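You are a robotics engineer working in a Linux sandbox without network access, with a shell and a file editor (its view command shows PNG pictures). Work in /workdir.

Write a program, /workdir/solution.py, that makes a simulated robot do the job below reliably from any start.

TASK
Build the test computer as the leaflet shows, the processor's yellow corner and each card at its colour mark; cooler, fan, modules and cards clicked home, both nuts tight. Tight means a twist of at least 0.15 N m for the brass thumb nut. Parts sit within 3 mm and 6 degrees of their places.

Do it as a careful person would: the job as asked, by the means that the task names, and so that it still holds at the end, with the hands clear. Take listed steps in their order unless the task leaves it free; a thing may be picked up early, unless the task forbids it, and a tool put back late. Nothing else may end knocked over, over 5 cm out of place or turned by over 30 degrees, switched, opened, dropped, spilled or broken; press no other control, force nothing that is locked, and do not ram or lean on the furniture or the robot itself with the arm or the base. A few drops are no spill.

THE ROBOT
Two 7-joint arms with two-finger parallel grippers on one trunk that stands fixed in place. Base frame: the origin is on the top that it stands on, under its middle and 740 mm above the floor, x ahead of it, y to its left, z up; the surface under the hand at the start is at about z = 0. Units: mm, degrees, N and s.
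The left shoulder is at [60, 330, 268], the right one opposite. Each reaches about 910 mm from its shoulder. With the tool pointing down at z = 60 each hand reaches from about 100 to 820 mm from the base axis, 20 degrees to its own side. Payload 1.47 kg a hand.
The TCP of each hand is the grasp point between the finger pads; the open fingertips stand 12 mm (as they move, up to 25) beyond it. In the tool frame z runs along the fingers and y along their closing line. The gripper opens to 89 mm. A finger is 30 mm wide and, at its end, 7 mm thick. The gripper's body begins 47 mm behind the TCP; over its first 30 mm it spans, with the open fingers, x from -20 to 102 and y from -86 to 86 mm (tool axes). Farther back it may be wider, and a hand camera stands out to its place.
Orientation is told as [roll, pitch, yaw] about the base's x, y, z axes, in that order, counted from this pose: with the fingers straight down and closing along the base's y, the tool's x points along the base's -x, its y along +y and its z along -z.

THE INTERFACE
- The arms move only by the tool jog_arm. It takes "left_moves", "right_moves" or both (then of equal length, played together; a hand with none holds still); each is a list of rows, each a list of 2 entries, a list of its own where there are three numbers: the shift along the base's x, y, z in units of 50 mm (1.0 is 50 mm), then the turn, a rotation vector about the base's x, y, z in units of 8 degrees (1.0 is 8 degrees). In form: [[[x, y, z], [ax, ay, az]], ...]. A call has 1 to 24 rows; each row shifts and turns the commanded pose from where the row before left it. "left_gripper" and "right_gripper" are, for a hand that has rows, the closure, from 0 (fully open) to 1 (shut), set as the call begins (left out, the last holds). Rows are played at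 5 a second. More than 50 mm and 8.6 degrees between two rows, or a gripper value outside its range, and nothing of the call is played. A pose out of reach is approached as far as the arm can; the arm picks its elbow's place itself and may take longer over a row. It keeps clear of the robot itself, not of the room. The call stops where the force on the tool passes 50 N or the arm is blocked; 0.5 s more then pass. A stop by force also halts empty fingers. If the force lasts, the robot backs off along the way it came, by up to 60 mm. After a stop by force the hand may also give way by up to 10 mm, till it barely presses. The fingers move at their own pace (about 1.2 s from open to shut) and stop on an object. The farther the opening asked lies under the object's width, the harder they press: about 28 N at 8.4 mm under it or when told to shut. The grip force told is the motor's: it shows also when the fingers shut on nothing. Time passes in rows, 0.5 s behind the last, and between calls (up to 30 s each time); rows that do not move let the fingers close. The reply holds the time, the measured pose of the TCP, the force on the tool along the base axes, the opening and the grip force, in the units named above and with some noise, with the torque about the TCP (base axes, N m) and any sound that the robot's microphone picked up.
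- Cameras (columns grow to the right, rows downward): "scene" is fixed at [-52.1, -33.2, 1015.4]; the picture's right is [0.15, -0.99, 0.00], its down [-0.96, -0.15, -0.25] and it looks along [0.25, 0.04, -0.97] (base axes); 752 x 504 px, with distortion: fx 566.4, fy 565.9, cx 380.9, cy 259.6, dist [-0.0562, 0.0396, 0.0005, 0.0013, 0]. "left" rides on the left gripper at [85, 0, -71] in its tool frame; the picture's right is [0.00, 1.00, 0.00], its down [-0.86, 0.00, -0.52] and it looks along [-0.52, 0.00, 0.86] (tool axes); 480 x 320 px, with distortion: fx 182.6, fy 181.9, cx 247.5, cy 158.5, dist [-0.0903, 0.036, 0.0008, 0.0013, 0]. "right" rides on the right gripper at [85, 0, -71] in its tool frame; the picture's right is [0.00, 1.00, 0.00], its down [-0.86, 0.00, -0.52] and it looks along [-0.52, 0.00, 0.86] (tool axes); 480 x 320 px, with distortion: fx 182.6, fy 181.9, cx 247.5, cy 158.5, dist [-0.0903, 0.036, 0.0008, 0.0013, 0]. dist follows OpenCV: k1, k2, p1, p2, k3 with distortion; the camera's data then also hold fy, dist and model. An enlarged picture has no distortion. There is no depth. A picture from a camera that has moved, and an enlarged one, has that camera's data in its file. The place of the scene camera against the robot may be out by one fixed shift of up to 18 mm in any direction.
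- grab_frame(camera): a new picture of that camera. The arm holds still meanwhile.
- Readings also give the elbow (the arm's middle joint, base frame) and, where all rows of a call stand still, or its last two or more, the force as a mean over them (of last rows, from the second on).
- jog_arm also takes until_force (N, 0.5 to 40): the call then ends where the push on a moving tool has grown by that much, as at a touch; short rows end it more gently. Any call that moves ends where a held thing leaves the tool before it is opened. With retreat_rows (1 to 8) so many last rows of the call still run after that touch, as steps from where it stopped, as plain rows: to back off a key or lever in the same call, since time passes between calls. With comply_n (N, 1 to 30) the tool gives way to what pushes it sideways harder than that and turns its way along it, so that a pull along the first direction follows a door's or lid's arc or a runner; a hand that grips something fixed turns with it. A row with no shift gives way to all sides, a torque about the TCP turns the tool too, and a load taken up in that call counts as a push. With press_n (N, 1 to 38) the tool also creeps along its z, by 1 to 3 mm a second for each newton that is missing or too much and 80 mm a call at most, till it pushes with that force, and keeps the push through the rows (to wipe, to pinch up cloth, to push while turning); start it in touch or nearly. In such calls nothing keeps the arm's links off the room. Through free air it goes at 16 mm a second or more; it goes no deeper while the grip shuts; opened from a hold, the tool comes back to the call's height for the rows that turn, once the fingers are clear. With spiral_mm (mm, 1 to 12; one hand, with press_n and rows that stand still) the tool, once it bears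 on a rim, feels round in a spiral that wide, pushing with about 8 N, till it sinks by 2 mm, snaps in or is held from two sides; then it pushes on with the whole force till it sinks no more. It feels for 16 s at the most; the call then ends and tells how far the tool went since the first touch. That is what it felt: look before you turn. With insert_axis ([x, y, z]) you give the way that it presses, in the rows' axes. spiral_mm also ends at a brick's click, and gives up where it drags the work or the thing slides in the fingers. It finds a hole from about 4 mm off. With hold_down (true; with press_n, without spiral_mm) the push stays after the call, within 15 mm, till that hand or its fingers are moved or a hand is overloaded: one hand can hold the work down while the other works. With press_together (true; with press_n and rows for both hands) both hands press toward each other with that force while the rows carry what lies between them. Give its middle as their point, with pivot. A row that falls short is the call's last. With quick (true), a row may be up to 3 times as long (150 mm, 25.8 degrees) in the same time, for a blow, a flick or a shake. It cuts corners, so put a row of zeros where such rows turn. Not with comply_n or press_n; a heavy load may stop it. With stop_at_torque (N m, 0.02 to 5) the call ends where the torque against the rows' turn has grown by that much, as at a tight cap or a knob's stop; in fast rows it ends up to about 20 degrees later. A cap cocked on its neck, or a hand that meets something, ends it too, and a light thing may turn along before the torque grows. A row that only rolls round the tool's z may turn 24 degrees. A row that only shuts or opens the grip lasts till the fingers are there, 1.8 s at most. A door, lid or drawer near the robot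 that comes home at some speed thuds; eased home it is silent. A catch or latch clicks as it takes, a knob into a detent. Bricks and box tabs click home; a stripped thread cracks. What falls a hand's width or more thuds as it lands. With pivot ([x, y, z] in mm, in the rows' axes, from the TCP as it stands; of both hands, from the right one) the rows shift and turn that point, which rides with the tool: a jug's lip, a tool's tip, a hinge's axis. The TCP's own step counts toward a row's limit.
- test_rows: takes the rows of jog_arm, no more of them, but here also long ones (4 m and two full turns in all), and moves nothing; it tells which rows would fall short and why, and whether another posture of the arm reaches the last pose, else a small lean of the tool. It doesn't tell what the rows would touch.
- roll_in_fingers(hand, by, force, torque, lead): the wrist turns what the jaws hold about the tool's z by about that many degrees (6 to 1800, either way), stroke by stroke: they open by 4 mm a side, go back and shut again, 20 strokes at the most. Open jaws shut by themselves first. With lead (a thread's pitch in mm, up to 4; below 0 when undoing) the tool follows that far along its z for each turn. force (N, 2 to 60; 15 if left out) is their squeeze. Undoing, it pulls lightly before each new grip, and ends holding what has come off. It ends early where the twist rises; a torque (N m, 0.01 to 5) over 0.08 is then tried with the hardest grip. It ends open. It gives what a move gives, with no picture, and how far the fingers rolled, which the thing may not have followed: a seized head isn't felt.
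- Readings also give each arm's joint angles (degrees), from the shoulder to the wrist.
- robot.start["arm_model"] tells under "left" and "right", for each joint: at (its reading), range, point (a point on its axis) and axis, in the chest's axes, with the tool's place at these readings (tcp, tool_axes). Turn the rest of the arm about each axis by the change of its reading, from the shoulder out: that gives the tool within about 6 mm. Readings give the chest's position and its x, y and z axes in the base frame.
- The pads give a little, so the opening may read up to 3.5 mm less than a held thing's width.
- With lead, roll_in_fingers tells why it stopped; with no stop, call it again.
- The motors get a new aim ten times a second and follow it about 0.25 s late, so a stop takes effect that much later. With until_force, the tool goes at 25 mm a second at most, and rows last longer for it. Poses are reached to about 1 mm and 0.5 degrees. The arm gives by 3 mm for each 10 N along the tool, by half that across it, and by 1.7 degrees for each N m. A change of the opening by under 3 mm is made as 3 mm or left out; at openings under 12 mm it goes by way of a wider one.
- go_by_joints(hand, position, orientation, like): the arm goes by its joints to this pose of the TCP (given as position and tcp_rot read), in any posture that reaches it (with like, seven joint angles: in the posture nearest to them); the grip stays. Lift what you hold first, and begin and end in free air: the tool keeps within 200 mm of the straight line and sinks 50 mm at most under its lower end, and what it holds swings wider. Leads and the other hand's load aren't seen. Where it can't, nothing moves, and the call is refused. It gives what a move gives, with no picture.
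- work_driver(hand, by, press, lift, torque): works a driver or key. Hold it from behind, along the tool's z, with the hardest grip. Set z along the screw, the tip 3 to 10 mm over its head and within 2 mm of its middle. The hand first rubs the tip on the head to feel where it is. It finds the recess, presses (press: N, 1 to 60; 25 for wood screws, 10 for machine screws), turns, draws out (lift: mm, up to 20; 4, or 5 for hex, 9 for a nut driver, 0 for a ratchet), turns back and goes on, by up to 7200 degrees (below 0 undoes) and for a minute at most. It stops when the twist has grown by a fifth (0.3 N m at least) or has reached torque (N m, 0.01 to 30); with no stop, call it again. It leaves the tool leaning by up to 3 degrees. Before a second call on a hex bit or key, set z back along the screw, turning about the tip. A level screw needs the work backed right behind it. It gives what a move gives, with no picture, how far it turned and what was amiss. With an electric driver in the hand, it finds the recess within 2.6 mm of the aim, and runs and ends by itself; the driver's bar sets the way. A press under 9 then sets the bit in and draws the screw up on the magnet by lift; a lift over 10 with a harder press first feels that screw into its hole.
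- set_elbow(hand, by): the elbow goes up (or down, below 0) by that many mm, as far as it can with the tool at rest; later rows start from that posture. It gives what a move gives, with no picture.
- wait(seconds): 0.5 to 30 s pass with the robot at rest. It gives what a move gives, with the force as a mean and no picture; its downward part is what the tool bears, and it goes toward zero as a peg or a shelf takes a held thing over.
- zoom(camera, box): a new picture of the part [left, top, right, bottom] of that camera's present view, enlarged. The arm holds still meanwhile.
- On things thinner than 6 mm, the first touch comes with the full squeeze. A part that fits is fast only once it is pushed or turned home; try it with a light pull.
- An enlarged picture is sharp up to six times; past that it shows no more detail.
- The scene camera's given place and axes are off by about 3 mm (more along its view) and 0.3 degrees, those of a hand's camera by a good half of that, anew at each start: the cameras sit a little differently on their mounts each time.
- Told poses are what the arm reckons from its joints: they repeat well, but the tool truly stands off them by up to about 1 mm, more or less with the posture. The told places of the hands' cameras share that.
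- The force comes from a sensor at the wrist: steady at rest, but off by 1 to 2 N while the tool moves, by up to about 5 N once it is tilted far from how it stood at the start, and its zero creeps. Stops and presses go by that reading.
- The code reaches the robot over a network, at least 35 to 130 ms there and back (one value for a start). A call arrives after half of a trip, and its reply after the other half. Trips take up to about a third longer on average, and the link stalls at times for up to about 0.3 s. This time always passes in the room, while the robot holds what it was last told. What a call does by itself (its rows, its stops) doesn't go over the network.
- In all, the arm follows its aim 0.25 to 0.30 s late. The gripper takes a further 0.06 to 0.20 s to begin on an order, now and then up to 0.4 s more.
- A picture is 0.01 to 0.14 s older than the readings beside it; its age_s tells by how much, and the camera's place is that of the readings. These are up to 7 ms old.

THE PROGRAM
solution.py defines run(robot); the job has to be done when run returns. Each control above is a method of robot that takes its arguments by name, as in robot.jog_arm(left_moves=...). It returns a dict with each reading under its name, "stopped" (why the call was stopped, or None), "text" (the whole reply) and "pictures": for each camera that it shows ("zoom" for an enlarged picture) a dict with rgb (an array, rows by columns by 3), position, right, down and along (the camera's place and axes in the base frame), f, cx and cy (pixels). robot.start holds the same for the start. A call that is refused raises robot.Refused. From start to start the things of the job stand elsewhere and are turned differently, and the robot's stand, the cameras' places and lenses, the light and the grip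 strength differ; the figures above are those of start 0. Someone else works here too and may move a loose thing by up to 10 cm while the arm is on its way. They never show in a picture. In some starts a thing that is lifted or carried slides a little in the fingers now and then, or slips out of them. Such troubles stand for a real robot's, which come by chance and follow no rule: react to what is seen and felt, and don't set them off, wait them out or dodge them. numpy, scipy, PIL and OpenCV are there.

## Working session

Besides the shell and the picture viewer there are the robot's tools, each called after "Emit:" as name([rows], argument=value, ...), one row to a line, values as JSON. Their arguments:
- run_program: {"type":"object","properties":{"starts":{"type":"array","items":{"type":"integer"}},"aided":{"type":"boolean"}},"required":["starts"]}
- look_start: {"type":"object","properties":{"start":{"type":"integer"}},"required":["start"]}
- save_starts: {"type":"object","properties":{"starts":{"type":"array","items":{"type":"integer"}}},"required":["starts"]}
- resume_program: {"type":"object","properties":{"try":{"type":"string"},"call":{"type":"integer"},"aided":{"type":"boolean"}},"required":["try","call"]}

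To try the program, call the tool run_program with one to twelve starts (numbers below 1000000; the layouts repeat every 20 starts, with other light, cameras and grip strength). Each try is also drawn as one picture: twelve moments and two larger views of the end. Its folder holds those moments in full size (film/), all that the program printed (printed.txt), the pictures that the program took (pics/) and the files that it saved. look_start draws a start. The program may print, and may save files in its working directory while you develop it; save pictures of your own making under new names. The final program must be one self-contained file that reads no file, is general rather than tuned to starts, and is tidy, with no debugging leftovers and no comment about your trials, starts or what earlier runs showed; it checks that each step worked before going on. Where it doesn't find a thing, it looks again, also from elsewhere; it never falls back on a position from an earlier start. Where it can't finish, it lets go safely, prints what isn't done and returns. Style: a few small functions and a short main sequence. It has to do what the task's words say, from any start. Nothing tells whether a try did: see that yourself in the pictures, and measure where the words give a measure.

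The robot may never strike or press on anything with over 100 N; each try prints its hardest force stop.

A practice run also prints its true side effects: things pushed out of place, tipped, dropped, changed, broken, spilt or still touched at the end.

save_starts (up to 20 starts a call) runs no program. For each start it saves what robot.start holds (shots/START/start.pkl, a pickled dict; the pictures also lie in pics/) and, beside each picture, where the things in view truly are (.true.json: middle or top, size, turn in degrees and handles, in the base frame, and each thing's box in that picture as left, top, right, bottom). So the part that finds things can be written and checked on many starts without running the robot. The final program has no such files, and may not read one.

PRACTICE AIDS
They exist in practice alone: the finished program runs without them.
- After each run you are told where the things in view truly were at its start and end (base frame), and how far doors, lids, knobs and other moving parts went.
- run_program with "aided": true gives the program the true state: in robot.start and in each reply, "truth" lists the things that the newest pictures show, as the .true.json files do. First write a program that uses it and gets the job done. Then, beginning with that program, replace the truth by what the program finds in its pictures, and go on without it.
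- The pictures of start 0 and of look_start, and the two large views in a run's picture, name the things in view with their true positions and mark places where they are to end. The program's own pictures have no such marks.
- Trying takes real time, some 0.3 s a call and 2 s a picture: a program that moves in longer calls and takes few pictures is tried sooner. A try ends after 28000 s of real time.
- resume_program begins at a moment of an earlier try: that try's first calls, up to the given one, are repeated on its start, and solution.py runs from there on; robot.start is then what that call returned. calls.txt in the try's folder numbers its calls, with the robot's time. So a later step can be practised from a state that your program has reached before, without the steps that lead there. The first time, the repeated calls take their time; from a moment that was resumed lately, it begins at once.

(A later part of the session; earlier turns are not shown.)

```bash
cd /workdir && cat src/a_geometry.py src/b_shapes.py
```

```text
"""Builds the test computer in the leaflet's order. Lengths are in mm, angles in degrees."""
import itertools
from collections import namedtuple
from dataclasses import dataclass

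import cv2
import numpy as np
from scipy.ndimage import gaussian_filter1d
from scipy.spatial.transform import Rotation


class Trouble(Exception):
    """A step did not work."""


# ---------------------------------------------------------------- geometry

def frame(place=(0, 0, 0), turn=(0, 0, 0)):
    """A 4x4 pose from a position and a rotation vector."""
    pose = np.eye(4)
    pose[:3, :3] = Rotation.from_rotvec(np.array(turn, float), degrees=True).as_matrix()
    pose[:3, 3] = place
    return pose


def upright(x, y, z, yaw=0):
    return frame((x, y, z), (0, 0, yaw))


def raised(pose, height):
    return frame((0, 0, height)) @ pose


def apply(pose, points):
    return np.asarray(points, float) @ pose[:3, :3].T + pose[:3, 3]


def turn_between(first, second):
    return Rotation.from_matrix(second[:3, :3] @ first[:3, :3].T).as_rotvec(degrees=True)


def yaw_of(pose):
    return np.degrees(np.arctan2(pose[1, 0], pose[0, 0]))


def tilt_of(pose):
    return np.degrees(np.arccos(np.clip(pose[2, 2], -1, 1)))


def unit(vectors):
    return vectors / np.maximum(np.linalg.norm(vectors, axis=-1, keepdims=True), 1e-9)


def box(x, y, z):
    """A box from its three spans, as a row of middle and half sizes."""
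    spans = np.array([x, y, z], float)
    return np.r_[spans.mean(1), np.abs(spans[:, 1] - spans[:, 0]) / 2]


def skin(boxes, step):
    """Points spread over the faces of boxes."""
    points = []
    for row in boxes:
        axes = [np.linspace(-1, 1, int(np.ceil(2 * half / step)) + 1) for half in row[3:]]
        grid = np.stack(np.meshgrid(*axes), -1).reshape(-1, 3)
        points.append(row[:3] + row[3:] * grid[np.abs(grid).max(1) == 1])
    return np.concatenate(points)


def distance_to(solids, points):
    """Signed distance from each point to the nearest of solids, a list of (pose, boxes)."""
    nearest = np.full(points.shape[:-1], 1e3)
    for pose, boxes in solids:
        out = np.abs(apply(inv(pose), points)[..., None, :] - boxes[:, :3]) - boxes[:, 3:]
        distance = np.linalg.norm(np.maximum(out, 0), axis=-1) + np.minimum(out.max(-1), 0)
        nearest = np.minimum(nearest, distance.min(-1))
    return nearest


def hidden_by(solids, eye, points):
    """Which points the solids hide from an eye."""
    hidden = np.zeros(len(points), bool)
    for pose, boxes in solids:
        origin = apply(inv(pose), eye) - boxes[:, :3]
        ray = (points - eye) @ pose[:3, :3]
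        ray = np.where(np.abs(ray) < 1e-9, 1e-9, ray)[:, None]
        half = np.maximum(boxes[:, 3:] - 0.3, 0.05)
        ends = np.stack([(-half - origin) / ray, (half - origin) / ray])
        enter, leave = ends.min(0).max(-1), ends.max(0).min(-1)
        hidden |= ((enter < leave) & (enter < 1) & (enter > 0)).any(1)
    return hidden


inv = np.linalg.inv
DOWN = frame(turn=(0, 180, 0))



# ---------------------------------------------------------------- shapes

UP, NO_FACE = np.array([0., 0, 1]), np.zeros(3)


def edge(start, end, faces=(UP, NO_FACE), sign=0, pitch=3):
    """Samples of an edge: point, direction, the faces to its left and right, and +1 if the left one is brighter.

    An edge counts where just one of its two faces is turned to the camera, so one with a single face is a marking.
    """
    start, end = np.array(start, float), np.array(end, float)
    count = max(round(np.linalg.norm(end - start) / pitch), 2)
    return np.array([[*point, *unit(end - start), *faces[0], *faces[1], sign]
                     for point in np.linspace(start, end, count + 2)[1:-1]])


def rectangle(x, y, half_x, half_y):
    return np.array([(-1, -1), (1, -1), (1, 1), (-1, 1)]) * (half_x, half_y) + (x, y)


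def circle(x, y, radius, sides=12):
    angles = np.arange(sides) * 2 * np.pi / sides
    return np.c_[np.cos(angles), np.sin(angles)] * radius * (1 + 4.4 / sides ** 2) + (x, y)


def marking(corners, z, sign, pitch=3):
    """The border of a flat patch that is brighter (+1) or darker (-1) than what is round it."""
    return np.concatenate([edge((*a, z), (*b, z), sign=sign, pitch=pitch)
                           for a, b in zip(corners, np.roll(corners, -1, 0))])


def brows(corners, z, pitch=3):
    """The edges where the top of an upright prism meets its visible, darker sides."""
    return np.concatenate([edge((*a, z), (*b, z), (np.cross(unit(np.r_[b - a, 0]), UP), NO_FACE), 1, pitch)
                           for a, b in zip(corners, np.roll(corners, -1, 0))])


def outline(corners, low, high, sign=0, pitch=3, foot=True):
    """The silhouette of an upright prism; without foot, only that of its top."""
    following = np.roll(corners, -1, 0)
    sides = np.cross(unit(np.c_[following - corners, np.zeros(len(corners))]), UP)
    edges = []
    for k, (a, b) in enumerate(zip(corners, following)):
        edges.append(edge((*a, high), (*b, high), (UP, sides[k]), sign, pitch))
        if foot:
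            edges.append(edge((*a, low), (*b, low), (sides[k], -UP), sign, pitch))
            edges.append(edge((*a, low), (*a, high), (sides[k - 1], sides[k]), sign, pitch))
    return np.concatenate(edges)


def turned(edges, pose):
    return np.c_[apply(pose, edges[:, :3]), (edges[:, 3:12].reshape(-1, 3) @ pose[:3, :3].T).reshape(-1, 9), edges[:, 12]]


def underside(corners, z, sign=0):
    """A marking that shows from below."""
    return turned(marking(corners * (1, -1), -z, sign), frame(turn=(180, 0, 0)))


def block(x, y, half_x, half_y, low, high):
    return box((x - half_x, x + half_x), (y - half_y, y + half_y), (low, high))


class Shape:
    def __init__(self, boxes, edges):
        self.boxes, self.edges = np.array(boxes), np.concatenate(edges)
        self.skin = skin(self.boxes, 8)
        self.middle = (self.skin.min(0) + self.skin.max(0)) / 2
        self.radius = np.linalg.norm(self.skin - self.middle, axis=1).max()


SOCKET, REGULATOR_SLOT = (55.8, 25.25), (121.95, 25.25)
MEMORY_SLOTS = (69.85, -61.9), (69.85, -85.95)
CARD_SLOTS = (-95.4, 15.25), (-54.72, 15.25), (-14.05, 15.25)
POSTS = (20.3, 25.25), (91.3, 25.25)
STUDS = (-120.6, 90.7), (23.5, 90.7)
MARKS = [rectangle(x, -39.85, 11.15, 8.13) for x, _ in CARD_SLOTS]

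CHASSIS = Shape(
    [block(0, 0, 142, 105, 0, 8), block(0, -10, 138, 90, 8, 15), block(*SOCKET, 22.9, 22.9, 15, 24),
     block(*REGULATOR_SLOT, 4.3, 33.7, 15, 24.2), block(-48.5, 91.2, 79.4, 6.9, 90, 96.7)]
    + [block(*slot, 55.75, 4.2, 15, 23.1) for slot in MEMORY_SLOTS]
    + [block(x, 15.25, 4.65, 44, 15, 29) for x in np.linspace(-95.4, -14.05, 5)]
    + [block(*post, 5.5, 5.5, 15, 28.2) for post in POSTS]
    + [block(*stud, half, half, 8, top) for stud in STUDS for half, top in ((7, 98.5), (2.2, 118))],
    [marking(mark, 14.92, 1, 4) for mark in MARKS]
    + [marking(rectangle(-45.3, -91.8, 22.1, 3.6), 14.92, 1, 5),
       marking(np.array([(19.8, -10.7), (36.2, -10.7), (19.8, 5.7)]), 14.92, 1),
       marking(rectangle(*SOCKET, 18.05, 18.05), 24, -1, 4),
       outline(rectangle(-92.5, -69.9, 13.45, 13.45), 15, 16.3, 0, 6, False),
       outline(rectangle(0, -10, 138, 90), 8, 15, 0, 12, False), outline(rectangle(0, 0, 142, 105), 0, 7.7, 0, 12),
       outline(rectangle(*REGULATOR_SLOT, 4.3, 33.7), 15, 24.25, 0, 4, False),
       outline(rectangle(-48.5, 91.2, 79.4, 6.9), 90, 96.7, 0, 6, False)]
    + [outline(circle(*stud, 2.95), 107, 116, 0, 1.5) for stud in STUDS]
    + [outline(rectangle(*slot, 55.75, 4.17), 15, 23.1, 0, 5, False) for slot in MEMORY_SLOTS]
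    + [outline(rectangle(*slot, 4.65, 44.05), 15, 29, 1, 5, False) for slot in CARD_SLOTS])


def tray(depth, rests):
    """A holder with its back wall and its rests, each given by middle, half sizes and height."""
    rests = [(0, depth - 2.7, 95, 1.7, 28)] + rests
    return Shape([block(0, 0, 95, depth, 0, 10)] + [block(*rest[:4], 10, rest[4]) for rest in rests],
                 [outline(rectangle(0, 0, 95, depth), 0, 10, 0, 6), outline(rectangle(*rests[0][:4]), 10, 28, 0, 8, False)]
                 + [brows(rectangle(*rest[:4]), rest[4], 5) for rest in rests])


CHIP_HOLDER = tray(110, [(-60, -10, 17, 17, 20), (-45, 62, 22, 22, 21), (12, -10, 15, 15, 14), (70, 58, 3.9, 34, 17.5),
                         (-35, -66, 55.5, 3.9, 16), (-35, -98, 55.5, 3.9, 16)])
CARD_HOLDER = tray(100, [(x, -14, 4.8, 44.4, 21.6) for x in (-75, -30, 15)] + [(70, y, 13, 4, 19) for y in (-48, 42)])

PROCESSOR = Shape(
    [block(0, 0, 22.5, 22.5, 0, 2.6), block(0, 0, 13.7, 13.7, 2.6, 4.6)],
    [outline(np.array([(-22.5, -15.6), (-15.6, -22.5), (22.5, -22.5), (22.5, 22.5), (-22.5, 22.5)]), 0, 2.6, 0, 3, False),
     underside(rectangle(0, 0, 22.5, 22.5), 0),
     marking(rectangle(0, 0, 13.7, 13.7), 4.6, 1, 2.5), edge((-6.4, -22.5, 2.6), (-22.5, -6.4, 2.6), sign=1, pitch=1.5)])
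COOLER = Shape(
    [block(0, 0, 25.8, 26, 0, 5), block(0, 0, 41, 6, 0, 5)] + [block(x, 0, 0.78, 26, 5, 30) for x in range(-25, 26, 5)]
    + [block(x, 0, 2.4, 2.4, -9, 8.3) for x in (-35.5, 35.5)]
    + [block(*pin, 1, 1, 30, 37) for pin in rectangle(0, 0, 20, 20)],
    [outline(rectangle(x, 0, 0.78, 26), 5, 30, 0, 8, False) for x in range(-25, 26, 5)]
    + [outline(rectangle(0, 0, 25.8, 26), 0, 30), outline(rectangle(0, 0, 41, 6), 0, 5)]
    + [outline(circle(x, 0, 3.5, 8), 5, 8.3, 0, 3, False) for x in (-35.5, 35.5)])
FAN = Shape(
    [block(0, 0, 25, 25, 0, 12)],
    [outline(np.array([(-22, -25), (22, -25), (25, -22), (25, 22), (22, 25), (-22, 25), (-25, 22), (-25, -22)]),
             0, 12, -1), marking(circle(0, 0, 9.55, 20), 12.2, 1)])


def board(half, height, tongue, foot, boxes, edges=()):
    """A circuit board that runs along y and hangs from its top edge, with a tongue between two y."""
    first, last = tongue
    corners = np.array([(half, 0), (-half, 0), (-half, -height), (first, -height), (first, -foot), (last, -foot),
                        (last, -height), (half, -height)])
    return Shape([block(0, 0, 0.8, half, -height, 0), box((-0.8, 0.8), tongue, (-foot, -height)), *boxes],
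                 [turned(outline(corners, -0.8, 0.8, 0, 2), frame(turn=np.full(3, 120 / 3 ** 0.5))), *edges])


REGULATOR = board(33, 37, (-30, 30), 42, [block(-4.5, 0, 4, 30, -34, -17)])
MEMORY = board(54, 26, (-52, 52), 31, [block(0, 0, 1.8, 50, -24, -12)])
CARD = board(60, 62, (-45.5, 34.5), 70,
             [block(5, 0, 4, 58, -60, -20), block(6.7, 60.7, 9, 0.5, -62, 6.5), block(6.7, 66.3, 9, 6, 5.5, 6.5)],
             [marking(rectangle(6.7, 66.3, 9, 6), 6.5, 0, 2)])
BAR = Shape(
    [block(0, 0, 81, 7, 0, 8)],
    [outline(rectangle(0, 0, 81, 7), 0, 8, 0, 4)] + [marking(circle(x, 0, 3.75, 10), 8, 0) for x in (-72, 72)])
NUT = Shape(
    [block(0, 0, 10.4, 6, 5, 15), block(0, 0, 6, 10.4, 5, 15), block(0, 0, 4, 4, 0, 5)],
    [outline(circle(0, 0, 11.8, 24), 5, 14.6), outline(circle(0, 0, 6, 12), 0, 5), marking(circle(0, 0, 3.25), 15, -1),
     underside(circle(0, 0, 3.25), 0, -1)])
```

```bash
cd /workdir && cat src/c_arm.py src/d_vision.py
```

```text
# ---------------------------------------------------------------- the robot's shape and reach

def fingertip(gap):
    """How far the fingertips stand beyond the TCP at this opening."""
    return np.sqrt(55 ** 2 - (gap / 2 - 9) ** 2) - 29.8


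def hand_boxes(gap):
    tip, boxes = fingertip(gap), []
    for side in (-1, 1):
        for half_x, inner, outer, low, high in ((16, 0, 7, 0, 41), (9, 7, 14, 9, 50), (16, 0, 22, 41, 72),
                                                (7, 22, 36, 52, 85), (7, 36, 50, 61, 95)):
            boxes.append(box((-half_x, half_x), side * (gap / 2 + np.array([inner, outer])), (tip - low, tip - high)))
    return np.array(boxes + [box((-27, 27), (-52, 52), (-47, -150)), box((-52, -27), (-18, 18), (-78, -130)),
                             box((70, 106), (-14, 14), (-62, -100)), box((27, 70), (-7, 7), (-90, -125))])


def finger_edges(side, gap=88.8):
    """The silhouette of an open finger as the hand's own camera sees it."""
    pad, tip = side * gap / 2, fingertip(gap)
    lines = (((16, pad + 7.4 * side, tip - 4), (16, pad + 7.4 * side, tip - 17)),
             ((15, pad + 3 * side, tip - 1), (15, pad + 6 * side, tip - 1)),
             ((-10, pad, tip - 1.6), (10, pad, tip - 1.6)), ((-14, pad, tip - 22), (-14, pad, tip - 6)))
    return np.concatenate([edge(*line, ((1, 0, 0), NO_FACE), side, 1) for line in lines])


FINGERS = Shape([block(0, 0, 1, 1, -1, 1)], [finger_edges(-1), finger_edges(1)])
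# The back of a finger that holds a board, as it is seen from the tool's +y or -y.
FINGER_BACKS = Shape([block(0, 0, 1, 1, -1, 1)], [
    edge((x0, 7.8 * side, z0), (x1, 7.8 * side, z1), ((0, side, 0), NO_FACE), 0, 1) for side in (-1, 1)
    for x0, z0, x1, z1 in ((-16, -12, -16, 21), (-12, 25.3, 12, 25.3), (16, 21, 16, -12))])


def rod(link, start, end, radius, count=2):
    return [(link, *point, radius) for point in np.linspace(start, end, count)]


# Balls (link, x, y, z, radius) that fill the right arm as it points straight up; the left is its mirror image.
ARM_BALLS = np.array(
    rod(0, (0, 0, 40), (0, 0, 200), 50, 4) + rod(0, (0, -5, 268), (0, 20, 268), 52)
    + rod(1, (0, 80, 268), (0, 70, 370), 55) + rod(1, (0, 30, 410), (0, 0, 470), 50)
    + rod(2, (10, 0, 510), (52, 0, 561), 50) + rod(3, (52, -70, 561), (-15, -70, 575), 56)
    + rod(3, (-25, -45, 640), (-25, 0, 730), 52, 3) + rod(4, (-25, 20, 810), (-25, 55, 900), 42)
    + rod(5, (-25, 0, 903), (-101, 0, 903), 46) + rod(5, (-101, 0, 950), (-101, 0, 1000), 44)
    + rod(6, (-101, -22, 1060), (-101, 22, 1060), 40) + rod(6, (-189, 0, 1069), (-150, 0, 1042), 22)
    + rod(6, (-101, -45, 1105), (-101, 45, 1105), 28, 3) + rod(6, (-101, -15, 1155), (-101, 15, 1155), 22))
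POLE_BALLS = np.array(rod(0, (2, 0, 120), (-70, 0, 450), 20, 12) + rod(0, (-70, 0, 480), (-120, 0, 900), 45, 8))
STAND = (np.eye(4), np.array([box((-112, 83), (-30, 30), (82, 110)), block(0, 0, 42, 42, 0, 82)]))
WALL_Y = -505


def ball_gaps(first, first_radii, second, second_radii):
    apart = np.linalg.norm(first[..., :, None, :] - second[..., None, :, :], axis=-1)
    return (apart - first_radii[:, None] - second_radii).min((-1, -2))


class Chain:
    """The kinematics of one arm, for many postures at once."""

    def __init__(self, start, side):
        model = start['arm_model'][side]
        self.mirror = 1 if side == 'right' else -1
        self.rest, self.limits = np.array(model['at']), np.array(model['range'])
        self.axes = unit(np.array(model['axis']))
        self.points = np.array(model['point']) + start['chest position']
        self.tcp = frame(np.array(model['tcp']) + start['chest position'])
        self.tcp[:3, :3] = np.array(model['tool_axes']).T
        self.owner, self.radii = ARM_BALLS[:, 0].astype(int), ARM_BALLS[:, 4]
        straight = ARM_BALLS[:, 1:4] * (1, self.mirror, 1) + (*self.points[0, :2], 0)
        back = inv(self.links(np.zeros((1, 7)))[0])
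        self.centres = np.array([(*apply(back[link], point), 1) for link, point in zip(self.owner, straight)])

    def links(self, joints):
        turns = (joints - self.rest)[..., None] * self.axes
        spins = Rotation.from_rotvec(turns.reshape(-1, 3), degrees=True).as_matrix().reshape(-1, 7, 3, 3)
        links = np.tile(np.eye(4), (len(joints), 7, 1, 1))
        links[..., :3, :3] = spins
        links[..., :3, 3] = self.points - np.einsum('nkij,kj->nki', spins, self.points)
        for k in range(1, 7):
            links[:, k] = links[:, k - 1] @ links[:, k]
        return links

    def tools(self, joints):
        return self.links(joints)[:, 6] @ self.tcp

    def balls(self, joints):
        return np.einsum('nkij,kj->nki', self.links(joints)[:, self.owner, :3], self.centres)

    def solve(self, goal, joints, rounds=30):
        """Takes each posture the shortest way to the goal; tells which got there."""
        joints = joints.copy()
        for _ in range(rounds):
            links = self.links(joints)
            tools = links[:, 6] @ self.tcp
            turn = Rotation.from_matrix(goal[:3, :3] @ tools[:, :3, :3].transpose(0, 2, 1)).as_rotvec()
            error = np.c_[(goal[:3, 3] - tools[:, :3, 3]) / 300, turn]
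            axes = np.einsum('nkij,kj->nki', links[..., :3, :3], self.axes)
            points = np.einsum('nkij,kj->nki', links[..., :3, :3], self.points) + links[..., :3, 3]
            slopes = np.concatenate([np.cross(axes, tools[:, None, :3, 3] - points) / 300, axes], -1)
            square = slopes.transpose(0, 2, 1) @ slopes + 3e-4 * np.eye(6)
            step = np.degrees(slopes @ np.linalg.solve(square, error[..., None]))[..., 0]
            joints += step * 25 / np.maximum(np.abs(step).max(1, keepdims=True), 25)
        return joints, np.abs(error).max(1) < 2e-3

    def postures(self, goal):
        """Elbow-up postures at the goal."""
        out = goal[:2, 3] - self.points[0, :2]
        bearing = np.degrees(np.arctan2(out[1], out[0]))
        seeds = []
        for swivel, lean in itertools.product(range(-75, 76, 15), (-30, 20)):
            spin = self.mirror * (bearing - yaw_of(goal @ DOWN))
            seeds.append([self.mirror * bearing - swivel, lean, swivel, 120, 0, 65, spin % 360 - 180])
        joints, reached = self.solve(goal, np.array(seeds, float))
        joints[:, 4::2] = (joints[:, 4::2] + 180) % 360 - 180
        return joints[reached & (np.abs(joints[:, 2]) < 100) & (joints[:, 5] > 15)]

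    def slack(self, joints):
        """Degrees left before any joint's end."""
        return np.minimum(joints - self.limits[:, 0], self.limits[:, 1] - joints).min(1)

    def own_clearance(self, balls):
        """How far the arm keeps from itself and from the camera's pole."""
        low, high, hand = self.owner <= 1, self.owner >= 4, self.owner == 6
        middle = (self.owner == 2) | (self.owner == 3)
        return np.min([ball_gaps(balls[:, high], self.radii[high], balls[:, low], self.radii[low]),
                       ball_gaps(balls[:, hand], self.radii[hand], balls[:, middle], self.radii[middle]),
                       ball_gaps(balls, self.radii, POLE_BALLS[:, 1:4], POLE_BALLS[:, 4])], 0)



# ---------------------------------------------------------------- seeing

class View:
    """An enlarged picture with its camera, and the hand that hides part of it."""

    def __init__(self, picture, camera, hand):
        self.rgb = picture['rgb'].astype(np.float32)
        self.f, self.centre = picture['f'], np.array([picture['cx'], picture['cy']])
        self.camera, self.eye, self.hand = camera, camera[:3, 3], hand

    def project(self, points):
        local = (points - self.eye) @ self.camera[:3, :3]
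        return local[..., :2] / np.maximum(local[..., 2:], 1) * self.f + self.centre

    def ground(self, spots, height):
        """Where the rays through these spots of the picture come down to this height."""
        rays = (spots - self.centre) / self.f @ self.camera[:3, :2].T + self.camera[:3, 2]
        return self.eye + rays * (height - self.eye[2]) / np.minimum(rays[..., 2:], -0.01)

    def cover(self, solids, margin):
        """A mask of the solids in the picture, grown by so many pixels."""
        mask = np.zeros(self.rgb.shape[:2], np.uint8)
        for pose, boxes in solids:
            for row in boxes:
                corners = apply(pose, skin([row], 1e4))
                if ((corners - self.eye) @ self.camera[:3, 2]).min() > 20:
                    cv2.fillConvexPoly(mask, cv2.convexHull(np.rint(self.project(corners)).astype(np.int32)), 1)
        grow = cv2.dilate if margin > 0 else cv2.erode
        return grow(mask, np.ones((3, 3)), iterations=abs(margin)) > 0

    def colours(self, points):
        u, v = np.rint(self.project(points)).astype(int).T
        return self.rgb[v, u]

    def shows(self, points, solids):
        spots = self.project(points)
        shown = ((spots > 3) & (spots < np.array(self.rgb.shape[1::-1]) - 4)).all(1)
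        shown[shown] = ~hidden_by(solids + self.hand, self.eye, points[shown])
        return shown

    def edges(self, shape, pose, solids):
        """The shape's edges that show here: their points, their normals in the picture, and their signs."""
        points = apply(pose, shape.edges[:, :3])
        sight = unit(apply(inv(pose), self.eye) - shape.edges[:, :3])
        left, right = ((shape.edges[:, k:k + 3] * sight).sum(1) > 1e-6 for k in (6, 9))
        keep = (left != right) & (np.abs((shape.edges[:, 3:6] * sight).sum(1)) < 0.97)
        keep[keep] = self.shows(points[keep], solids + [(pose, shape.boxes)])
        rows, points = shape.edges[keep], points[keep]
        along = unit(self.project(points + rows[:, 3:6] @ pose[:3, :3].T * 0.1) - self.project(points))
        return rows[:, :3], along[:, ::-1] * (1, -1), rows[:, 12] * np.where(left[keep], 1, -1)

    def nearest_edges(self, spots, normals, signs, reach):
        """For each spot, how far along its normal the picture has a matching edge, and whether it has one."""
        steps = np.arange(-np.ceil(reach) - 3, np.ceil(reach) + 3.1, 0.5)
        sideways = normals[:, None, None, ::-1] * (1, -1) * np.arange(-2, 3)[:, None]
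        grid = (spots[:, None, None] + normals[:, None, None] * steps[:, None, None] + sideways).astype(np.float32)
        strips = cv2.remap(self.rgb, grid.reshape(len(spots), -1, 2), None, cv2.INTER_LINEAR,
                           borderMode=cv2.BORDER_REPLICATE).reshape(*grid.shape[:3], 3)
        slopes = 2 * gaussian_filter1d(strips, 1.5, axis=1, order=1)
        slope = slopes.mean(2)
        strength = np.linalg.norm(slope, axis=2) * (slope.sum(2) * signs[:, None] >= 0)
        ragged = np.linalg.norm(slopes.std(2), axis=2)
        peaks = (strength >= np.roll(strength, 1, 1)) & (strength > np.roll(strength, -1, 1))
        peaks &= (np.abs(steps) <= reach + 0.25) & (strength > FAINT) & (strength > 2 * ragged)
        best = (peaks * np.sqrt(strength) * np.exp(-(steps / reach) ** 2)).argmax(1).clip(1, len(steps) - 2)
        rows = np.arange(len(spots))
        before, at, after = (strength[rows, best + k] for k in (-1, 0, 1))
        return steps[best] + 0.25 * (before - after) / np.minimum(before - 2 * at + after, -1e-6), peaks[rows, best]


FAINT = 3.0
SURE = 0.4    # the share of a thing's edges that must show where it is taken to be
Match = namedtuple('Match', 'pose share merit')
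TURNS = np.concatenate([(Rotation.from_euler('z', yaw, degrees=True) * Rotation.create_group('O')).as_matrix()
                        for yaw in range(0, 90, 9)] + [Rotation.random(2500, random_state=0).as_matrix()])


def edge_maps(rgb):
    """Four layers that tell, whatever the contrast, which way the picture's edges run and which side is brighter."""
    smooth = cv2.GaussianBlur(rgb, (0, 0), 0.7)
    gx, gy = cv2.Sobel(smooth, -1, 1, 0) / 8, cv2.Sobel(smooth, -1, 0, 1) / 8
    xx, xy, yy = (gx * gx).sum(2), (gx * gy).sum(2), (gy * gy).sum(2)
    scale = 2 * cv2.GaussianBlur(xx + yy, (0, 0), 1.6) + FAINT ** 2
    root = np.sqrt(3 * scale)
    return np.dstack([(xx - yy) / scale, 2 * xy / scale, gx.sum(2) / root, gy.sum(2) / root])


def edge_weights(normals, signs):
    """What each of those layers should hold at edges with these normals."""
    x, y = normals.T
    return np.c_[np.c_[x * x - y * y, 2 * x * y] * (signs == 0)[:, None], normals * signs[:, None]].astype(np.float32)


def placed(poses, points):
    return points @ poses[:, :3, :3].transpose(0, 2, 1) + poses[:, None, :3, 3]


class Guess:
    """A pose and how far it may be out: shifts along and turns about the axes of a pivot."""

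    def __init__(self, pose, pivot, doubt):
        self.pose, self.pivot, self.doubt = pose, pivot, np.array(doubt, float)

    def changed(self, changes):
        moves = np.tile(np.eye(4), (len(changes), 1, 1))
        moves[:, :3, :3] = Rotation.from_rotvec(changes[:, 3:], degrees=True).as_matrix()
        moves[:, :3, 3] = changes[:, :3]
        return self.pivot @ moves @ (inv(self.pivot) @ self.pose)


def search(shape, views, guess, solids):
    """The change of the guess that lays the shape's edges best on the pictures' edges."""
    random, doubt, cues = np.random.default_rng(0), guess.doubt, []
    for view in views:
        points, normals, signs = view.edges(shape, guess.pose, solids)
        some = random.permutation(len(points))[:160]
        pixels = view.f / np.linalg.norm(apply(guess.pose, shape.middle) - view.eye)
        cues.append((view, edge_maps(view.rgb), points[some], edge_weights(normals, signs)[some], pixels))
    leaders, count = np.zeros((1, 6)), max(sum(len(cue[2]) for cue in cues), 1)
    for spread in (1, 0.45, 0.2, 0.1, 0.05):
        changes = np.r_[leaders, random.choice(leaders, 2500) + random.normal(size=(2500, 6)) * doubt * spread]
        poses, scores = guess.changed(changes), np.zeros(len(changes))
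        for view, maps, points, weights, pixels in cues:
            blur = max(0.5, 0.2 * spread * doubt[:3].max() * pixels)
            u, v = np.rint(view.project(placed(poses, points))).astype(int).T
            layers = cv2.GaussianBlur(maps, (0, 0), blur)[v.clip(0, len(maps) - 1), u.clip(0, maps.shape[1] - 1)]
            scores += np.einsum('pnk,pk->n', layers, weights) * np.hypot(1, blur / 1.3) / count
        order = np.argsort(0.008 * ((changes / doubt) ** 2).sum(1) - scores)
        leaders = changes[order[:round(10 + 50 * spread)]]
    return leaders[0]


def polish(shape, views, guess, solids, change):
    """Draws the shape's edges onto the nearest ones in the pictures; tells what it found."""
    stiffness = guess.doubt ** -2
    for reach in (3, 2, 1.5, 1.5):
        poses = guess.changed(change + np.r_[np.zeros((1, 6)), 0.01 * np.eye(6)])
        slopes, misses, count = np.zeros((0, 6)), np.zeros(0), 0
        for view in views:
            points, normals, signs = view.edges(shape, poses[0], solids)
            if len(points):
                spots = view.project(placed(poses, points))
                miss, found = view.nearest_edges(spots[0], normals, signs, reach)
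                slopes = np.r_[slopes, ((spots[1:] - spots[0]) * normals).sum(2).T[found] / 0.01]
                misses, count = np.r_[misses, miss[found]], count + len(points)
        step = np.zeros(6)
        for _ in range(5):
            weighted = slopes.T / (1 + ((misses - slopes @ step) / (0.3 * reach)) ** 2) / (1 + count / 40)
            step = np.linalg.solve(weighted @ slopes + np.diag(stiffness), weighted @ misses - stiffness * change)
        change = change + step
    found = (np.abs(misses - slopes @ step) < 1).sum()
    return Match(guess.changed(change[None])[0], found / max(count, 25), found - SURE * count)


def fit(shape, views, guess, solids):
    starts = np.zeros(6), search(shape, views, guess, solids)
    return max((polish(shape, views, guess, solids, start) for start in starts), key=lambda match: match.share)


def likely_poses(shape, view, place, reach):
    """For standing, leaning, lying and overturned, the poses within reach of the place that suit the picture best."""
    pixels = view.f / np.linalg.norm(place - view.eye)
    shrink = max(shape.radius * pixels / 16, 1)
    maps = cv2.GaussianBlur(edge_maps(cv2.GaussianBlur(view.rgb, (0, 0), shrink / 3)), (0, 0), 0.8 * shrink)
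    steps = np.arange(-reach * pixels, reach * pixels, 1.5 * shrink)
    shifts = np.stack(np.meshgrid(steps, steps), -1).reshape(-1, 2)
    edges, found = np.random.default_rng(0).permutation(shape.edges)[:300], []
    for turn in TURNS:
        sight = unit((view.eye - place) @ turn + shape.middle - edges[:, :3])
        left, right = ((edges[:, k:k + 3] * sight).sum(1) > 1e-6 for k in (6, 9))
        rows, left = edges[left != right], left[left != right]
        points = (rows[:, :3] - shape.middle) @ turn.T + place
        spots = view.project(points)
        normals = unit(view.project(points + rows[:, 3:6] @ turn.T * 0.1) - spots)[:, ::-1] * (1, -1)
        grid = (spots + shifts[:, None]).astype(np.float32)
        layers = cv2.remap(maps, grid, None, cv2.INTER_NEAREST).reshape(len(shifts), -1)
        scores = layers @ edge_weights(normals, rows[:, 12] * np.where(left, 1, -1)).ravel() / np.sqrt(len(rows) + 10)
        found.append((scores.max(), scores.argmax(), turn))
    found.sort(key=lambda entry: -entry[0])
    for low, high in itertools.pairwise((0, 5, 30, 75, 105, 175, 181)):
        for _, shift, turn in [entry for entry in found if low <= tilt_of(entry[2]) < high][:4]:
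            pose = frame(view.ground(view.project(place) + shifts[shift], place[2]) - turn @ shape.middle)
            pose[:3, :3] = turn
            yield pose
```

```bash
cd /workdir && cat src/e_motion.py src/f_room.py src/g_finding.py src/h_skills.py
```

```text
# ---------------------------------------------------------------- moving

CEILING = 128    # nothing on the table but the leaflet reaches this height
OPEN = 89
TABLE = (np.eye(4), box((-300, 900), (-900, 900), (-100, 0))[None])
LOW_AIR = (np.eye(4), box((-300, 900), (-900, 900), (-100, CEILING))[None])
STILL = [[0, 0, 0], [0, 0, 0]]


def camera_of(picture):
    camera = frame(picture['position'])
    camera[:3, :3] = np.c_[picture['right'], picture['down'], picture['along']]
    return camera


class Arm:
    def __init__(self, robot, side, room):
        self.robot, self.side, self.room = robot, side, room
        self.chain = Chain(robot.start, side)
        self.read(robot.start)
        self.pose[:3, :3] = self.chain.tcp[:3, :3]
        self.aim, self.lens = self.pose, robot.start['pictures'][side]
        self.told_mount = self.mount = inv(self.pose) @ camera_of(self.lens)

    def read(self, reply):
        self.reply, self.gap = reply, reply[self.side + '_finger_gap']
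        self.joints = np.array(reply[self.side + '_joint angles'])
        self.force = np.array(reply[self.side + '_contact_force'])
        turn = Rotation.from_euler('xyz', reply[self.side + '_tcp_rot'], degrees=True)
        self.pose = frame(reply[self.side + '_position'], turn.as_rotvec(degrees=True)) @ DOWN

    def call(self, control, **arguments):
        self.read(getattr(self.robot, control)(**arguments))
        return self.reply['stopped']

    def play(self, rows, gap=None, **options):
        if gap is not None:
            options[self.side + '_gripper'] = float(np.clip(1 - gap / OPEN, 0, 1))
        return self.call('jog_arm', **{self.side + '_moves': rows}, **options)

    def jog(self, goal, pace=30, **options):
        """Goes straight to the goal, pace mm to a row; tells why it stopped, if it did."""
        shift, turn = goal[:3, 3] - self.aim[:3, 3], turn_between(self.aim, goal)
        count = int(np.clip(max(np.linalg.norm(shift) / pace, np.linalg.norm(turn) / 6) + 1, 1, 22))
        stopped = self.play([[list(shift / count / 50), list(turn / count / 8)]] * count + [STILL] * 2, **options)
        self.aim = self.pose if stopped else goal
        return stopped

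    def glide(self, goal, pace=30, within=1.2, **options):
        """Goes straight to the goal, and corrects till the hand is within so many mm of it."""
        for _ in range(5):
            if self.jog(goal, pace, **options):
                raise Trouble(f'the {self.side} hand met something')
            miss = np.linalg.norm(self.pose[:3, 3] - goal[:3, 3])
            if miss < within and np.linalg.norm(turn_between(self.pose, goal)) < 0.5:
                return
            self.aim = self.pose
        if miss > within + 1.5:
            raise Trouble(f'the {self.side} hand was held up')

    def rise(self):
        """Goes straight up, gently at first, till the fingers and what they hold are clear of everything."""
        load = self.load()
        lowest = min(apply(self.aim, skin(hand_boxes(self.gap), 60))[:, 2].min(),
                     apply(load.pose, load.shape.skin)[:, 2].min() if load else np.inf)
        if lowest < CEILING + 10:
            top = raised(self.aim, CEILING + 15 - lowest)
            self.jog(raised(self.aim, min(20, CEILING + 15 - lowest)), 8)
            self.glide(top, within=3)

    def grip(self, gap):
        self.play([STILL] * int(4 + abs(gap - self.gap) / 12), gap)

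    def press(self, force, floor, rock):
        """Pushes down, ever harder up to this force, till a click is heard or the hand is at the floor.

        The hand rocks by so many mm along its x. The push slants toward the shoulder, since the loaded arm bends
        away from it, and gives way to what pushes it sideways. Tells whether the click came.
        """
        inward = unit(np.r_[self.chain.points[0, :2] - self.pose[:2, 3], 0])
        swing = np.diff(np.sin(np.linspace(0, 2 * np.pi, 9)))[:, None] * rock * unit(self.pose[:3, 0] * (1, 1, 0))
        unloaded, push, clicked = self.force, np.zeros(3), False
        while push[2] < force and self.pose[2, 3] > floor and not clicked:
            shift = 3 * (0.4 * inward - UP) + 0.35 * push * (1, 1, 0)
            stopped = self.play([[list(row / 50), [0, 0, 0]] for row in shift / 8 + swing] + [STILL] * 2)
            self.aim = self.pose if stopped else frame(shift) @ self.aim
            push, clicked = self.force - unloaded, self.heard('snap', 'click')
            if stopped:
                return clicked
        self.jog(self.pose, 3)
        return clicked and not self.heard('pop')

    def heard(self, *sounds):
        return any(sound in line for line in self.reply['text'].splitlines() if 'heard' in line for sound in sounds)

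    def load(self):
        return next((thing for thing in self.room.things if thing.base is self), None)

    def margins(self, joints, solids):
        """How much room each posture leaves the arm, in mm beyond what it needs."""
        chain, other = self.chain, self.room.other(self)
        balls, links = chain.balls(joints), (chain.owner > 0) & (chain.owner < 6)
        return np.min([chain.own_clearance(balls) - 15, 3 * (chain.slack(joints) - 4),
                       ball_gaps(balls, chain.radii, other.chain.balls(other.joints[None]), chain.radii) - 15,
                       (balls[..., 1] - chain.radii).min(1) - WALL_Y,
                       (distance_to(solids, balls[:, links]) - chain.radii[links]).min(1) - 10], 0)

    def posture_for(self, poses):
        """The posture at the first pose from which the hand best goes through the others, and its margin."""
        joints = self.chain.postures(poses[-1])
        margins, solids = np.full(len(joints), 35.), [TABLE, STAND, self.room.leaflet] + self.room.solids()[:1]
        if not len(joints):
            return None, -1e3
        for pose in poses[::-1]:
            joints, reached = self.chain.solve(pose, joints, 10)
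            bent = np.minimum(joints[:, 3] - 35, joints[:, 5] - 15)
            margins = np.min([margins, self.margins(joints, solids), 2 * bent, np.where(reached, 35, -1e3)], 0)
        best = (margins - 0.04 * np.abs(joints[:, 2]) - 0.01 * np.abs(joints - self.joints).sum(1)).argmax()
        return joints[best], margins[best]

    def route(self, posture):
        """Postures on the way to this one, between which the joints can turn evenly without touching anything."""
        load, solids = self.load(), [LOW_AIR, self.room.leaflet]
        points = skin(hand_boxes(self.gap), 60)
        if load:
            points = np.r_[points, apply(load.place, skin(load.shape.boxes, 60))]

        def room_along(*stops):
            path = np.concatenate([np.linspace(a, b, int(np.abs(b - a).max() / 6) + 2) for a, b in zip(stops, stops[1:])])
            room = np.minimum(self.margins(path, solids), distance_to(solids, placed(self.chain.tools(path), points)).min(1))
            return room.min() - min(room[0] - 2, room[-1] - 2, 8)

        if room_along(self.joints, posture) >= 0:
            return [posture]
        random = np.random.default_rng(0)
        for spread in np.linspace(5, 45, 240):
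            middle = np.linspace(self.joints, posture, 3 + (spread > 15))[1:-1]
            stops = middle + (0, -0.5 * spread, 0, -0.5 * spread, 0, 0, 0) + random.normal(size=middle.shape) * spread * 0.6
            if self.margins(stops, solids).min() > 8 and room_along(self.joints, *stops, posture) >= 0:
                return [*stops, posture]
        raise Trouble(f'the {self.side} arm has no free way')

    def travel(self, posture, goal):
        """Goes through the free air above the work to this posture, which has the hand at the goal."""
        stops, steps = [self.joints] + self.route(posture), []
        for a, b in zip(stops, stops[1:]):
            steps.extend(np.linspace(a, b, int((np.abs(b - a) / (60, 40, 60, 40, 60, 40, 150)).max()) + 2)[1:])
        for like, pose in zip(steps, [*self.chain.tools(np.array(steps))[:-1], goal]):
            angles = Rotation.from_matrix((pose @ DOWN)[:3, :3]).as_euler('xyz', degrees=True)
            stopped = self.call('go_by_joints', hand=self.side, position=list(pose[:3, 3]), orientation=list(angles),
                                like=list(like))
            self.aim = self.pose if stopped else pose
            if stopped:
                raise Trouble(f'the {self.side} arm was stopped on its way')

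    def go(self, goal):
        posture, margin = self.posture_for([goal])
        if margin < 0:
            raise Trouble(f'the {self.side} arm cannot get there')
        self.travel(posture, goal)

    def park(self):
        place = upright(345, -350 * self.chain.mirror, 500, 180) @ DOWN
        if np.abs(self.aim - place).max() > 1e-6:
            self.go(place)

    def look(self, point, span):
        """An enlarged picture that shows about span mm to either side of the point."""
        x, y, depth = apply(inv(self.pose @ self.mount), point)
        half = np.clip(self.lens['f'] * span / depth, 27, 159) * np.array([1.5, 1])
        bend = 1 - 0.06 * min((x * x + y * y) / depth ** 2, 1)
        middle = np.array([x, y]) / depth * bend * self.lens['f'] + (self.lens['cx'], self.lens['cy'])
        middle = np.clip(middle, half, (480, 320) - half)
        picture = self.robot.zoom(camera=self.side, box=[*(middle - half), *(middle + half)])['pictures']['zoom']
        self.pose = camera_of(picture) @ inv(self.told_mount)
        return View(picture, self.pose @ self.mount, [(self.pose, hand_boxes(self.gap))])

    def calibrate(self):
        """Finds the camera's true place on the hand from its view of the open fingers."""
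        views = [self.look(apply(self.pose, (0, y, 0)), 22) for y in (-47, 47)]
        for view in views:
            view.hand = []
        seen, share = fit(FINGERS, views, Guess(self.pose, self.pose, (2, 2, 2, 0.01, 0.01, 0.01)), [])
        if share > 0.7:
            self.mount = inv(seen) @ self.pose @ self.mount
        return share > 0.7


# ---------------------------------------------------------------- the things of the job

NOWHERE = upright(0, 0, -2000)


class Thing:
    """A thing with its place on what carries it: another thing, a hand, or None for the room."""

    def __init__(self, name, shape, base=None, place=NOWHERE):
        self.name, self.shape, self.base, self.place = name, shape, base, place

    @property
    def pose(self):
        return self.place if self.base is None else self.base.pose @ self.place

    @property
    def middle(self):
        return apply(self.pose, self.shape.middle)

    def set(self, pose, base):
        self.base, self.place = base, pose if base is None else inv(base.pose) @ pose


@dataclass
class Kind:
    shape: Shape
    width: float         # between the fingers
    tips: float          # height of the fingertips on the part
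    grip_yaws: tuple
    pitch: float         # how far the hand may lean about its closing line
    seat_yaws: tuple     # the turns in which it fits
    entry: float         # from first touching its seat to home
    touch: float = None  # for one that does not click: how far above home it may come to rest

    def __post_init__(self):
        self.clicks, self.is_board = self.touch is None, self.width < 2
        self.opening = self.width + (17 if self.shape is CARD else 10)

    def grips(self):
        """The tool's poses on the part."""
        for yaw, pitch in itertools.product(self.grip_yaws, range(-self.pitch, self.pitch + 1, 10)):
            lean = np.sin(np.radians(pitch))
            tips = upright(0, 0, self.tips + 13 * abs(lean), yaw) @ DOWN
            yield tips @ frame(turn=(0, pitch, 0)) @ frame((0, 0, -fingertip(self.width)))


KINDS = {'processor': Kind(PROCESSOR, 45, 0, (0, 180), 0, (0,), 3, 4),
         'cooler': Kind(COOLER, 52, 10, (0, 180), 20, (0, 180), 9),
         'fan': Kind(FAN, 50, 2.5, (0, 90, 180, 270), 20, (0, 90, 180, 270), 7.5),
         'regulator': Kind(REGULATOR, 1.6, -14, (90, 270), 30, (0,), 7),
         'memory': Kind(MEMORY, 1.6, -10, (90, 270), 30, (-90, 90), 6),
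         'card': Kind(CARD, 1.6, -14, (90, 270), 30, (0,), 9),
         'bar': Kind(BAR, 14, 1, (0, 180), 20, (0, 180), 19.5, 2),
         'nut': Kind(NUT, 24, 5.5, range(0, 360, 30), 0, range(0, 360, 30), 12, 8)}


class Part(Thing):
    def __init__(self, name, kind, holder, home, seat):
        super().__init__(name, KINDS[kind].shape, holder, home)
        self.kind, self.seat, self.done = KINDS[kind], seat, False


class Room:
    def __init__(self, robot):
        self.robot, self.chassis = robot, Thing('chassis', CHASSIS)
        chips, cards = self.holders = Thing('chip holder', CHIP_HOLDER), Thing('card holder', CARD_HOLDER)
        self.parts = [
            Part('processor', 'processor', chips, upright(-60, -10, 20), (*SOCKET, 24)),
            Part('cooler', 'cooler', chips, upright(-45, 62, 21), (*SOCKET, 28.5)),
            Part('fan', 'fan', chips, upright(12, -10, 14), (*SOCKET, 58.3)),
            Part('regulator', 'regulator', chips, upright(70, 58, 54), (*REGULATOR_SLOT, 59)),
            *(Part(f'memory module {k + 1}', 'memory', chips, upright(-35, y, 43.3, -90), (*MEMORY_SLOTS[k], 48))
              for k, y in enumerate((-66, -98))),
            *(Part(f'{colour} card', 'card', cards, upright(45 * k - 75, -8.5, 84.3),
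                   (CARD_SLOTS[k][0], 20.75, 90.5)) for k, colour in enumerate(('red', 'blue', 'green'))),
            Part('clamp bar', 'bar', cards, upright(70, -3, 19, 90), (*np.mean(STUDS, 0), 98.5)),
            *(Part(f'nut {k + 1}', 'nut', chips, upright(72, y, 10), (*STUDS[k], 106.5)) for k, y in enumerate((-32, -88)))]
        self.things = [self.chassis, *self.holders, *self.parts]
        self.arms = [Arm(robot, side, self) for side in ('right', 'left')]
        self.put_leaflet(420)

    def put_leaflet(self, front):
        self.leaflet = frame((front, 0, 0), (0, 26, 0)), box((0, 200), (-330, 420), (0, 300))[None]

    def other(self, arm):
        return self.arms[arm is self.arms[0]]

    def solids(self, *without):
        return [(thing.pose, thing.shape.boxes) for thing in self.things if thing not in without]

    def seats(self, part):
        return [self.chassis.pose @ upright(*part.seat, yaw) for yaw in part.kind.seat_yaws]

    def hand_room(self, tool, gap, part):
        """How far a hand that has come straight down to this pose keeps from everything but the part."""
        boxes = hand_boxes(gap)
        points = np.concatenate([apply(raised(tool, height), skin(boxes, 12)) for height in (0, 40)])
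        others = np.concatenate([apply(thing.pose, thing.shape.skin) for thing in self.things if thing is not part])
        others = others[(np.linalg.norm(others - tool[:3, 3], axis=1) < 170) & (others[:, 2] > points[:, 2].min() - 8)]
        return min(distance_to(self.solids(part) + [TABLE, STAND, self.leaflet], points).min(),
                   distance_to([(raised(tool, height), boxes) for height in (0, 15, 30, 50)], others).min(initial=99))


def above(tool, part, pose):
    """The tool's pose raised so far that the part in it hangs clear of everything."""
    return raised(tool, CEILING + 15 - apply(pose, part.shape.skin)[:, 2].min())


def approach(room, arm, part, pose, grip):
    """How well the arm can hold the part at this pose, coming from above: a score, and the posture to come from."""
    tool = pose @ grip
    posture, margin = arm.posture_for([above(tool, part, pose), raised(tool, 50), tool])
    if margin > -20:
        margin = min(margin, 25 + 8 * (room.hand_room(tool, part.kind.width + 10, part) - 1))
    return margin, posture


# ---------------------------------------------------------------- finding the things

SURE = 0.4       # the share of a thing's edges that must show where it is taken to be
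TIGHT, ATTEMPTS = 0.25, 3


def measure(room, thing, views, doubt, pivot=None):
    """Corrects the thing's pose from the views; tells whether it was there."""
    pivot = thing.pose @ frame(thing.shape.middle) if pivot is None else pivot
    pose, share = fit(thing.shape, views, Guess(thing.pose, pivot, doubt), room.solids(thing))
    if share > SURE:
        thing.set(pose, thing.base)
    return share > SURE


def measure_waiting(room, part, views, doubt):
    """Measures a part that waits to be picked. A board leans in its slot; its pose is the one it has when upright."""
    if not part.kind.is_board:
        return measure(room, part, views, (doubt, doubt, 0.3, 0.3, 0.3, doubt))
    foot = upright(0, 0, part.shape.skin[:, 2].min() + 3)
    found = measure(room, part, views, (doubt / 1.5, doubt / 1.5, 0.3, 0.2, 3, doubt / 3), part.pose @ foot)
    leaning = part.pose @ foot
    part.set(upright(*leaning[:3, 3], yaw_of(leaning)) @ inv(foot), part.base)
    return found


# ---------------------------------------------------------------- taking and fitting the parts

SLIDES = (1.5, 0.3, 1.5, 0.3, 2, 0.3), (4, 0.3, 7, 0.3, 4, 0.3), (5, 0.3, 7, 0.3, 14, 0.3)


def choose_grip(room, part):
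    """The arm and the grip that leave most room both where the part is and where it goes."""
    best = 0, None, None
    for grip in sorted(part.kind.grips(), key=lambda grip: round(tilt_of(grip @ DOWN))):
        for arm in room.arms:
            most = 65 - 0.5 * tilt_of(grip @ DOWN) - 0.02 * abs(part.pose[1, 3] - arm.chain.points[0, 1])
            if most > best[0]:
                margin = approach(room, arm, part, part.pose, grip)[0]
                if margin > -5 and most + min(margin - 25, 0) > best[0]:
                    margin = min(margin, best_seat(room, arm, part, grip)[0])
                    if margin > -5 and most + min(margin - 25, 0) > best[0]:
                        best = most + min(margin - 25, 0), arm, grip
    if not best[1]:
        raise Trouble('no hand can take it to its place')
    return best[1:]


def best_seat(room, arm, part, grip):
    return max(((*approach(room, arm, part, seat, grip), k) for k, seat in enumerate(room.seats(part))),
               key=lambda choice: choice[0])


def close_on(arm, part, grip):
    """Takes the part from just above it and lifts it clear."""
    arm.glide(part.pose @ grip, within=0.7, until_force=6)
    arm.grip(0)
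    if not holds(arm, part):
        arm.grip(part.kind.opening)
        raise Trouble('the fingers missed it')
    offset = (inv(arm.pose) @ part.pose @ grip)[:3, 3] * (1, 0, 1)
    part.base, part.place = arm, frame(offset) @ inv(grip)
    arm.glide(raised(arm.aim, 15), 5, 2)
    arm.glide(above(arm.aim, part, part.pose), within=3)


def holds(arm, part):
    return max(part.kind.width - 3.5, 0.7) < arm.gap < part.kind.width + 3


def pick(room, part):
    arm, grip = choose_grip(room, part)
    shape = part.shape
    arm.travel(approach(room, arm, part, part.pose, grip)[1], above(part.pose @ grip, part, part.pose))
    arm.grip(part.kind.opening)
    views = [arm.look(part.middle, shape.radius + 40)]
    if not measure_waiting(room, part, views, 3):
        raise Trouble('it is not where it was')
    over = upright(0, 0, shape.skin[:, 2].max() - part.kind.tips + 15) @ grip
    arm.glide(part.pose @ over, until_force=8)
    views.append(arm.look(part.middle, shape.radius + 5))
    if not measure_waiting(room, part, views[not part.kind.is_board:], 1):
        raise Trouble('it is not where it was')
    arm.glide(part.pose @ over)
    close_on(arm, part, grip)


def show(room, arm, part):
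    """Measures a board in the fingers with the other hand's camera, since its own sees it edge on."""
    mirror = arm.chain.mirror
    arm.go(upright(330, 30 * mirror, 290, 180 - 17.4 * mirror) @ DOWN)
    view = room.other(arm).look(apply(arm.pose, (0, 0, 28)), part.shape.radius + 15)
    fingers, sure = fit(FINGER_BACKS, [view], Guess(arm.pose, arm.pose, (1.5, 0.01, 1.5, 0.01, 0.01, 0.01)), [])
    view.hand = [(fingers, hand_boxes(arm.gap))]
    for doubt in SLIDES:
        pose, share = fit(part.shape, [view], Guess(fingers @ part.place, fingers @ frame((0, 0, 17)), np.array(doubt) * (1, 0.03, 1, 1, 1, 0.03)), [])
        if share > SURE and sure > SURE:
            part.place = inv(fingers) @ pose
            return
    raise Trouble('it is not seen in the fingers')


def line_up(room, arm, part):
    """Brings the part over its seat, measuring both on the way; gives the tool's pose with the part seated."""
    kind = part.kind
    if kind.is_board:
        show(room, arm, part)
    margin, posture, turn = best_seat(room, arm, part, inv(part.place))
    if margin < -10:
        raise Trouble('its place cannot be reached')

    def seated():
        return room.seats(part)[turn] @ inv(part.place)

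    def measure_held(views):
        return kind.is_board or any(measure(room, part, views, doubt, arm.pose @ frame((0, 0, 17))) for doubt in SLIDES)

    hover, views = above(seated(), part, room.seats(part)[turn]), []
    arm.travel(posture, hover)
    for aside in (-25, 25):
        arm.glide(hover @ frame((0, aside, 0)), within=3)
        views.append(arm.look(room.seats(part)[turn][:3, 3], 110))
    if not measure(room, room.chassis, views, (2.5, 2.5, 0.5, 0.1, 0.1, 1)):
        raise Trouble('the chassis is not where it was')
    if not measure_held([arm.look(part.middle, part.shape.radius + 10)]):
        raise Trouble('it is not seen in the fingers')
    arm.glide(above(seated(), part, room.seats(part)[turn]), within=2)
    arm.glide(raised(seated(), kind.entry + 10), until_force=8)
    views = [arm.look(room.seats(part)[turn][:3, 3], 75)]
    measure_held(views)
    measure(room, room.chassis, views, (0.3, 0.3, 0.2, 0.05, 0.05, 0.1))
    arm.glide(raised(seated(), kind.entry + 2), within=0.5, until_force=6)
    return seated()


def tighten(arm, seated):
    """Runs the nut down its stud and tightens it."""
    for _ in range(3):
        stopped = arm.call('roll_in_fingers', hand=arm.side, by=1300, force=15, torque=TIGHT, lead=1)
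        arm.aim = arm.pose
        if stopped:
            return 'torque' in stopped and abs(arm.pose[2, 3] - seated[2, 3]) < 2
    return False


def put(room, part):
    arm, kind = part.base, part.kind
    seated = line_up(room, arm, part)
    arm.jog(raised(seated, -4), 2, until_force=4)
    height = arm.pose[2, 3] - seated[2, 3]
    note('touch', height)
    if kind.clicks:
        home = arm.press(30, seated[2, 3] - 4, 6 * kind.is_board)
        note('press', home, (inv(seated) @ arm.pose)[:3, 3], turn_between(seated, arm.pose))
    else:
        home = height < kind.touch
    if not home:
        raise Trouble('it did not go in')
    part.set(seated @ part.place, room.chassis)
    home = tighten(arm, seated) if part.shape is NUT else True
    arm.grip(kind.width + 8)
    arm.rise()
    if not kind.clicks:
        views = [arm.look(part.middle, part.shape.radius + 40)]
        seat = part.pose
        home &= measure(room, part, views, (1.5, 1.5, 0.5, 1, 1, 1))
        note('check', (inv(seat) @ part.pose)[:3, 3], turn_between(seat, part.pose))
    if not home:
        raise Trouble('it does not sit right')


def install(room, part):
    for attempt in range(ATTEMPTS):
        try:
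            if attempt:
                look_again(room, part)
            if part.base not in room.arms:
                pick(room, part)
            put(room, part)
            part.done = True
            return
        except (Trouble, room.robot.Refused) as trouble:
            print(f'{part.name}: {trouble}')
    raise Trouble(f'gave up on the {part.name}')
```

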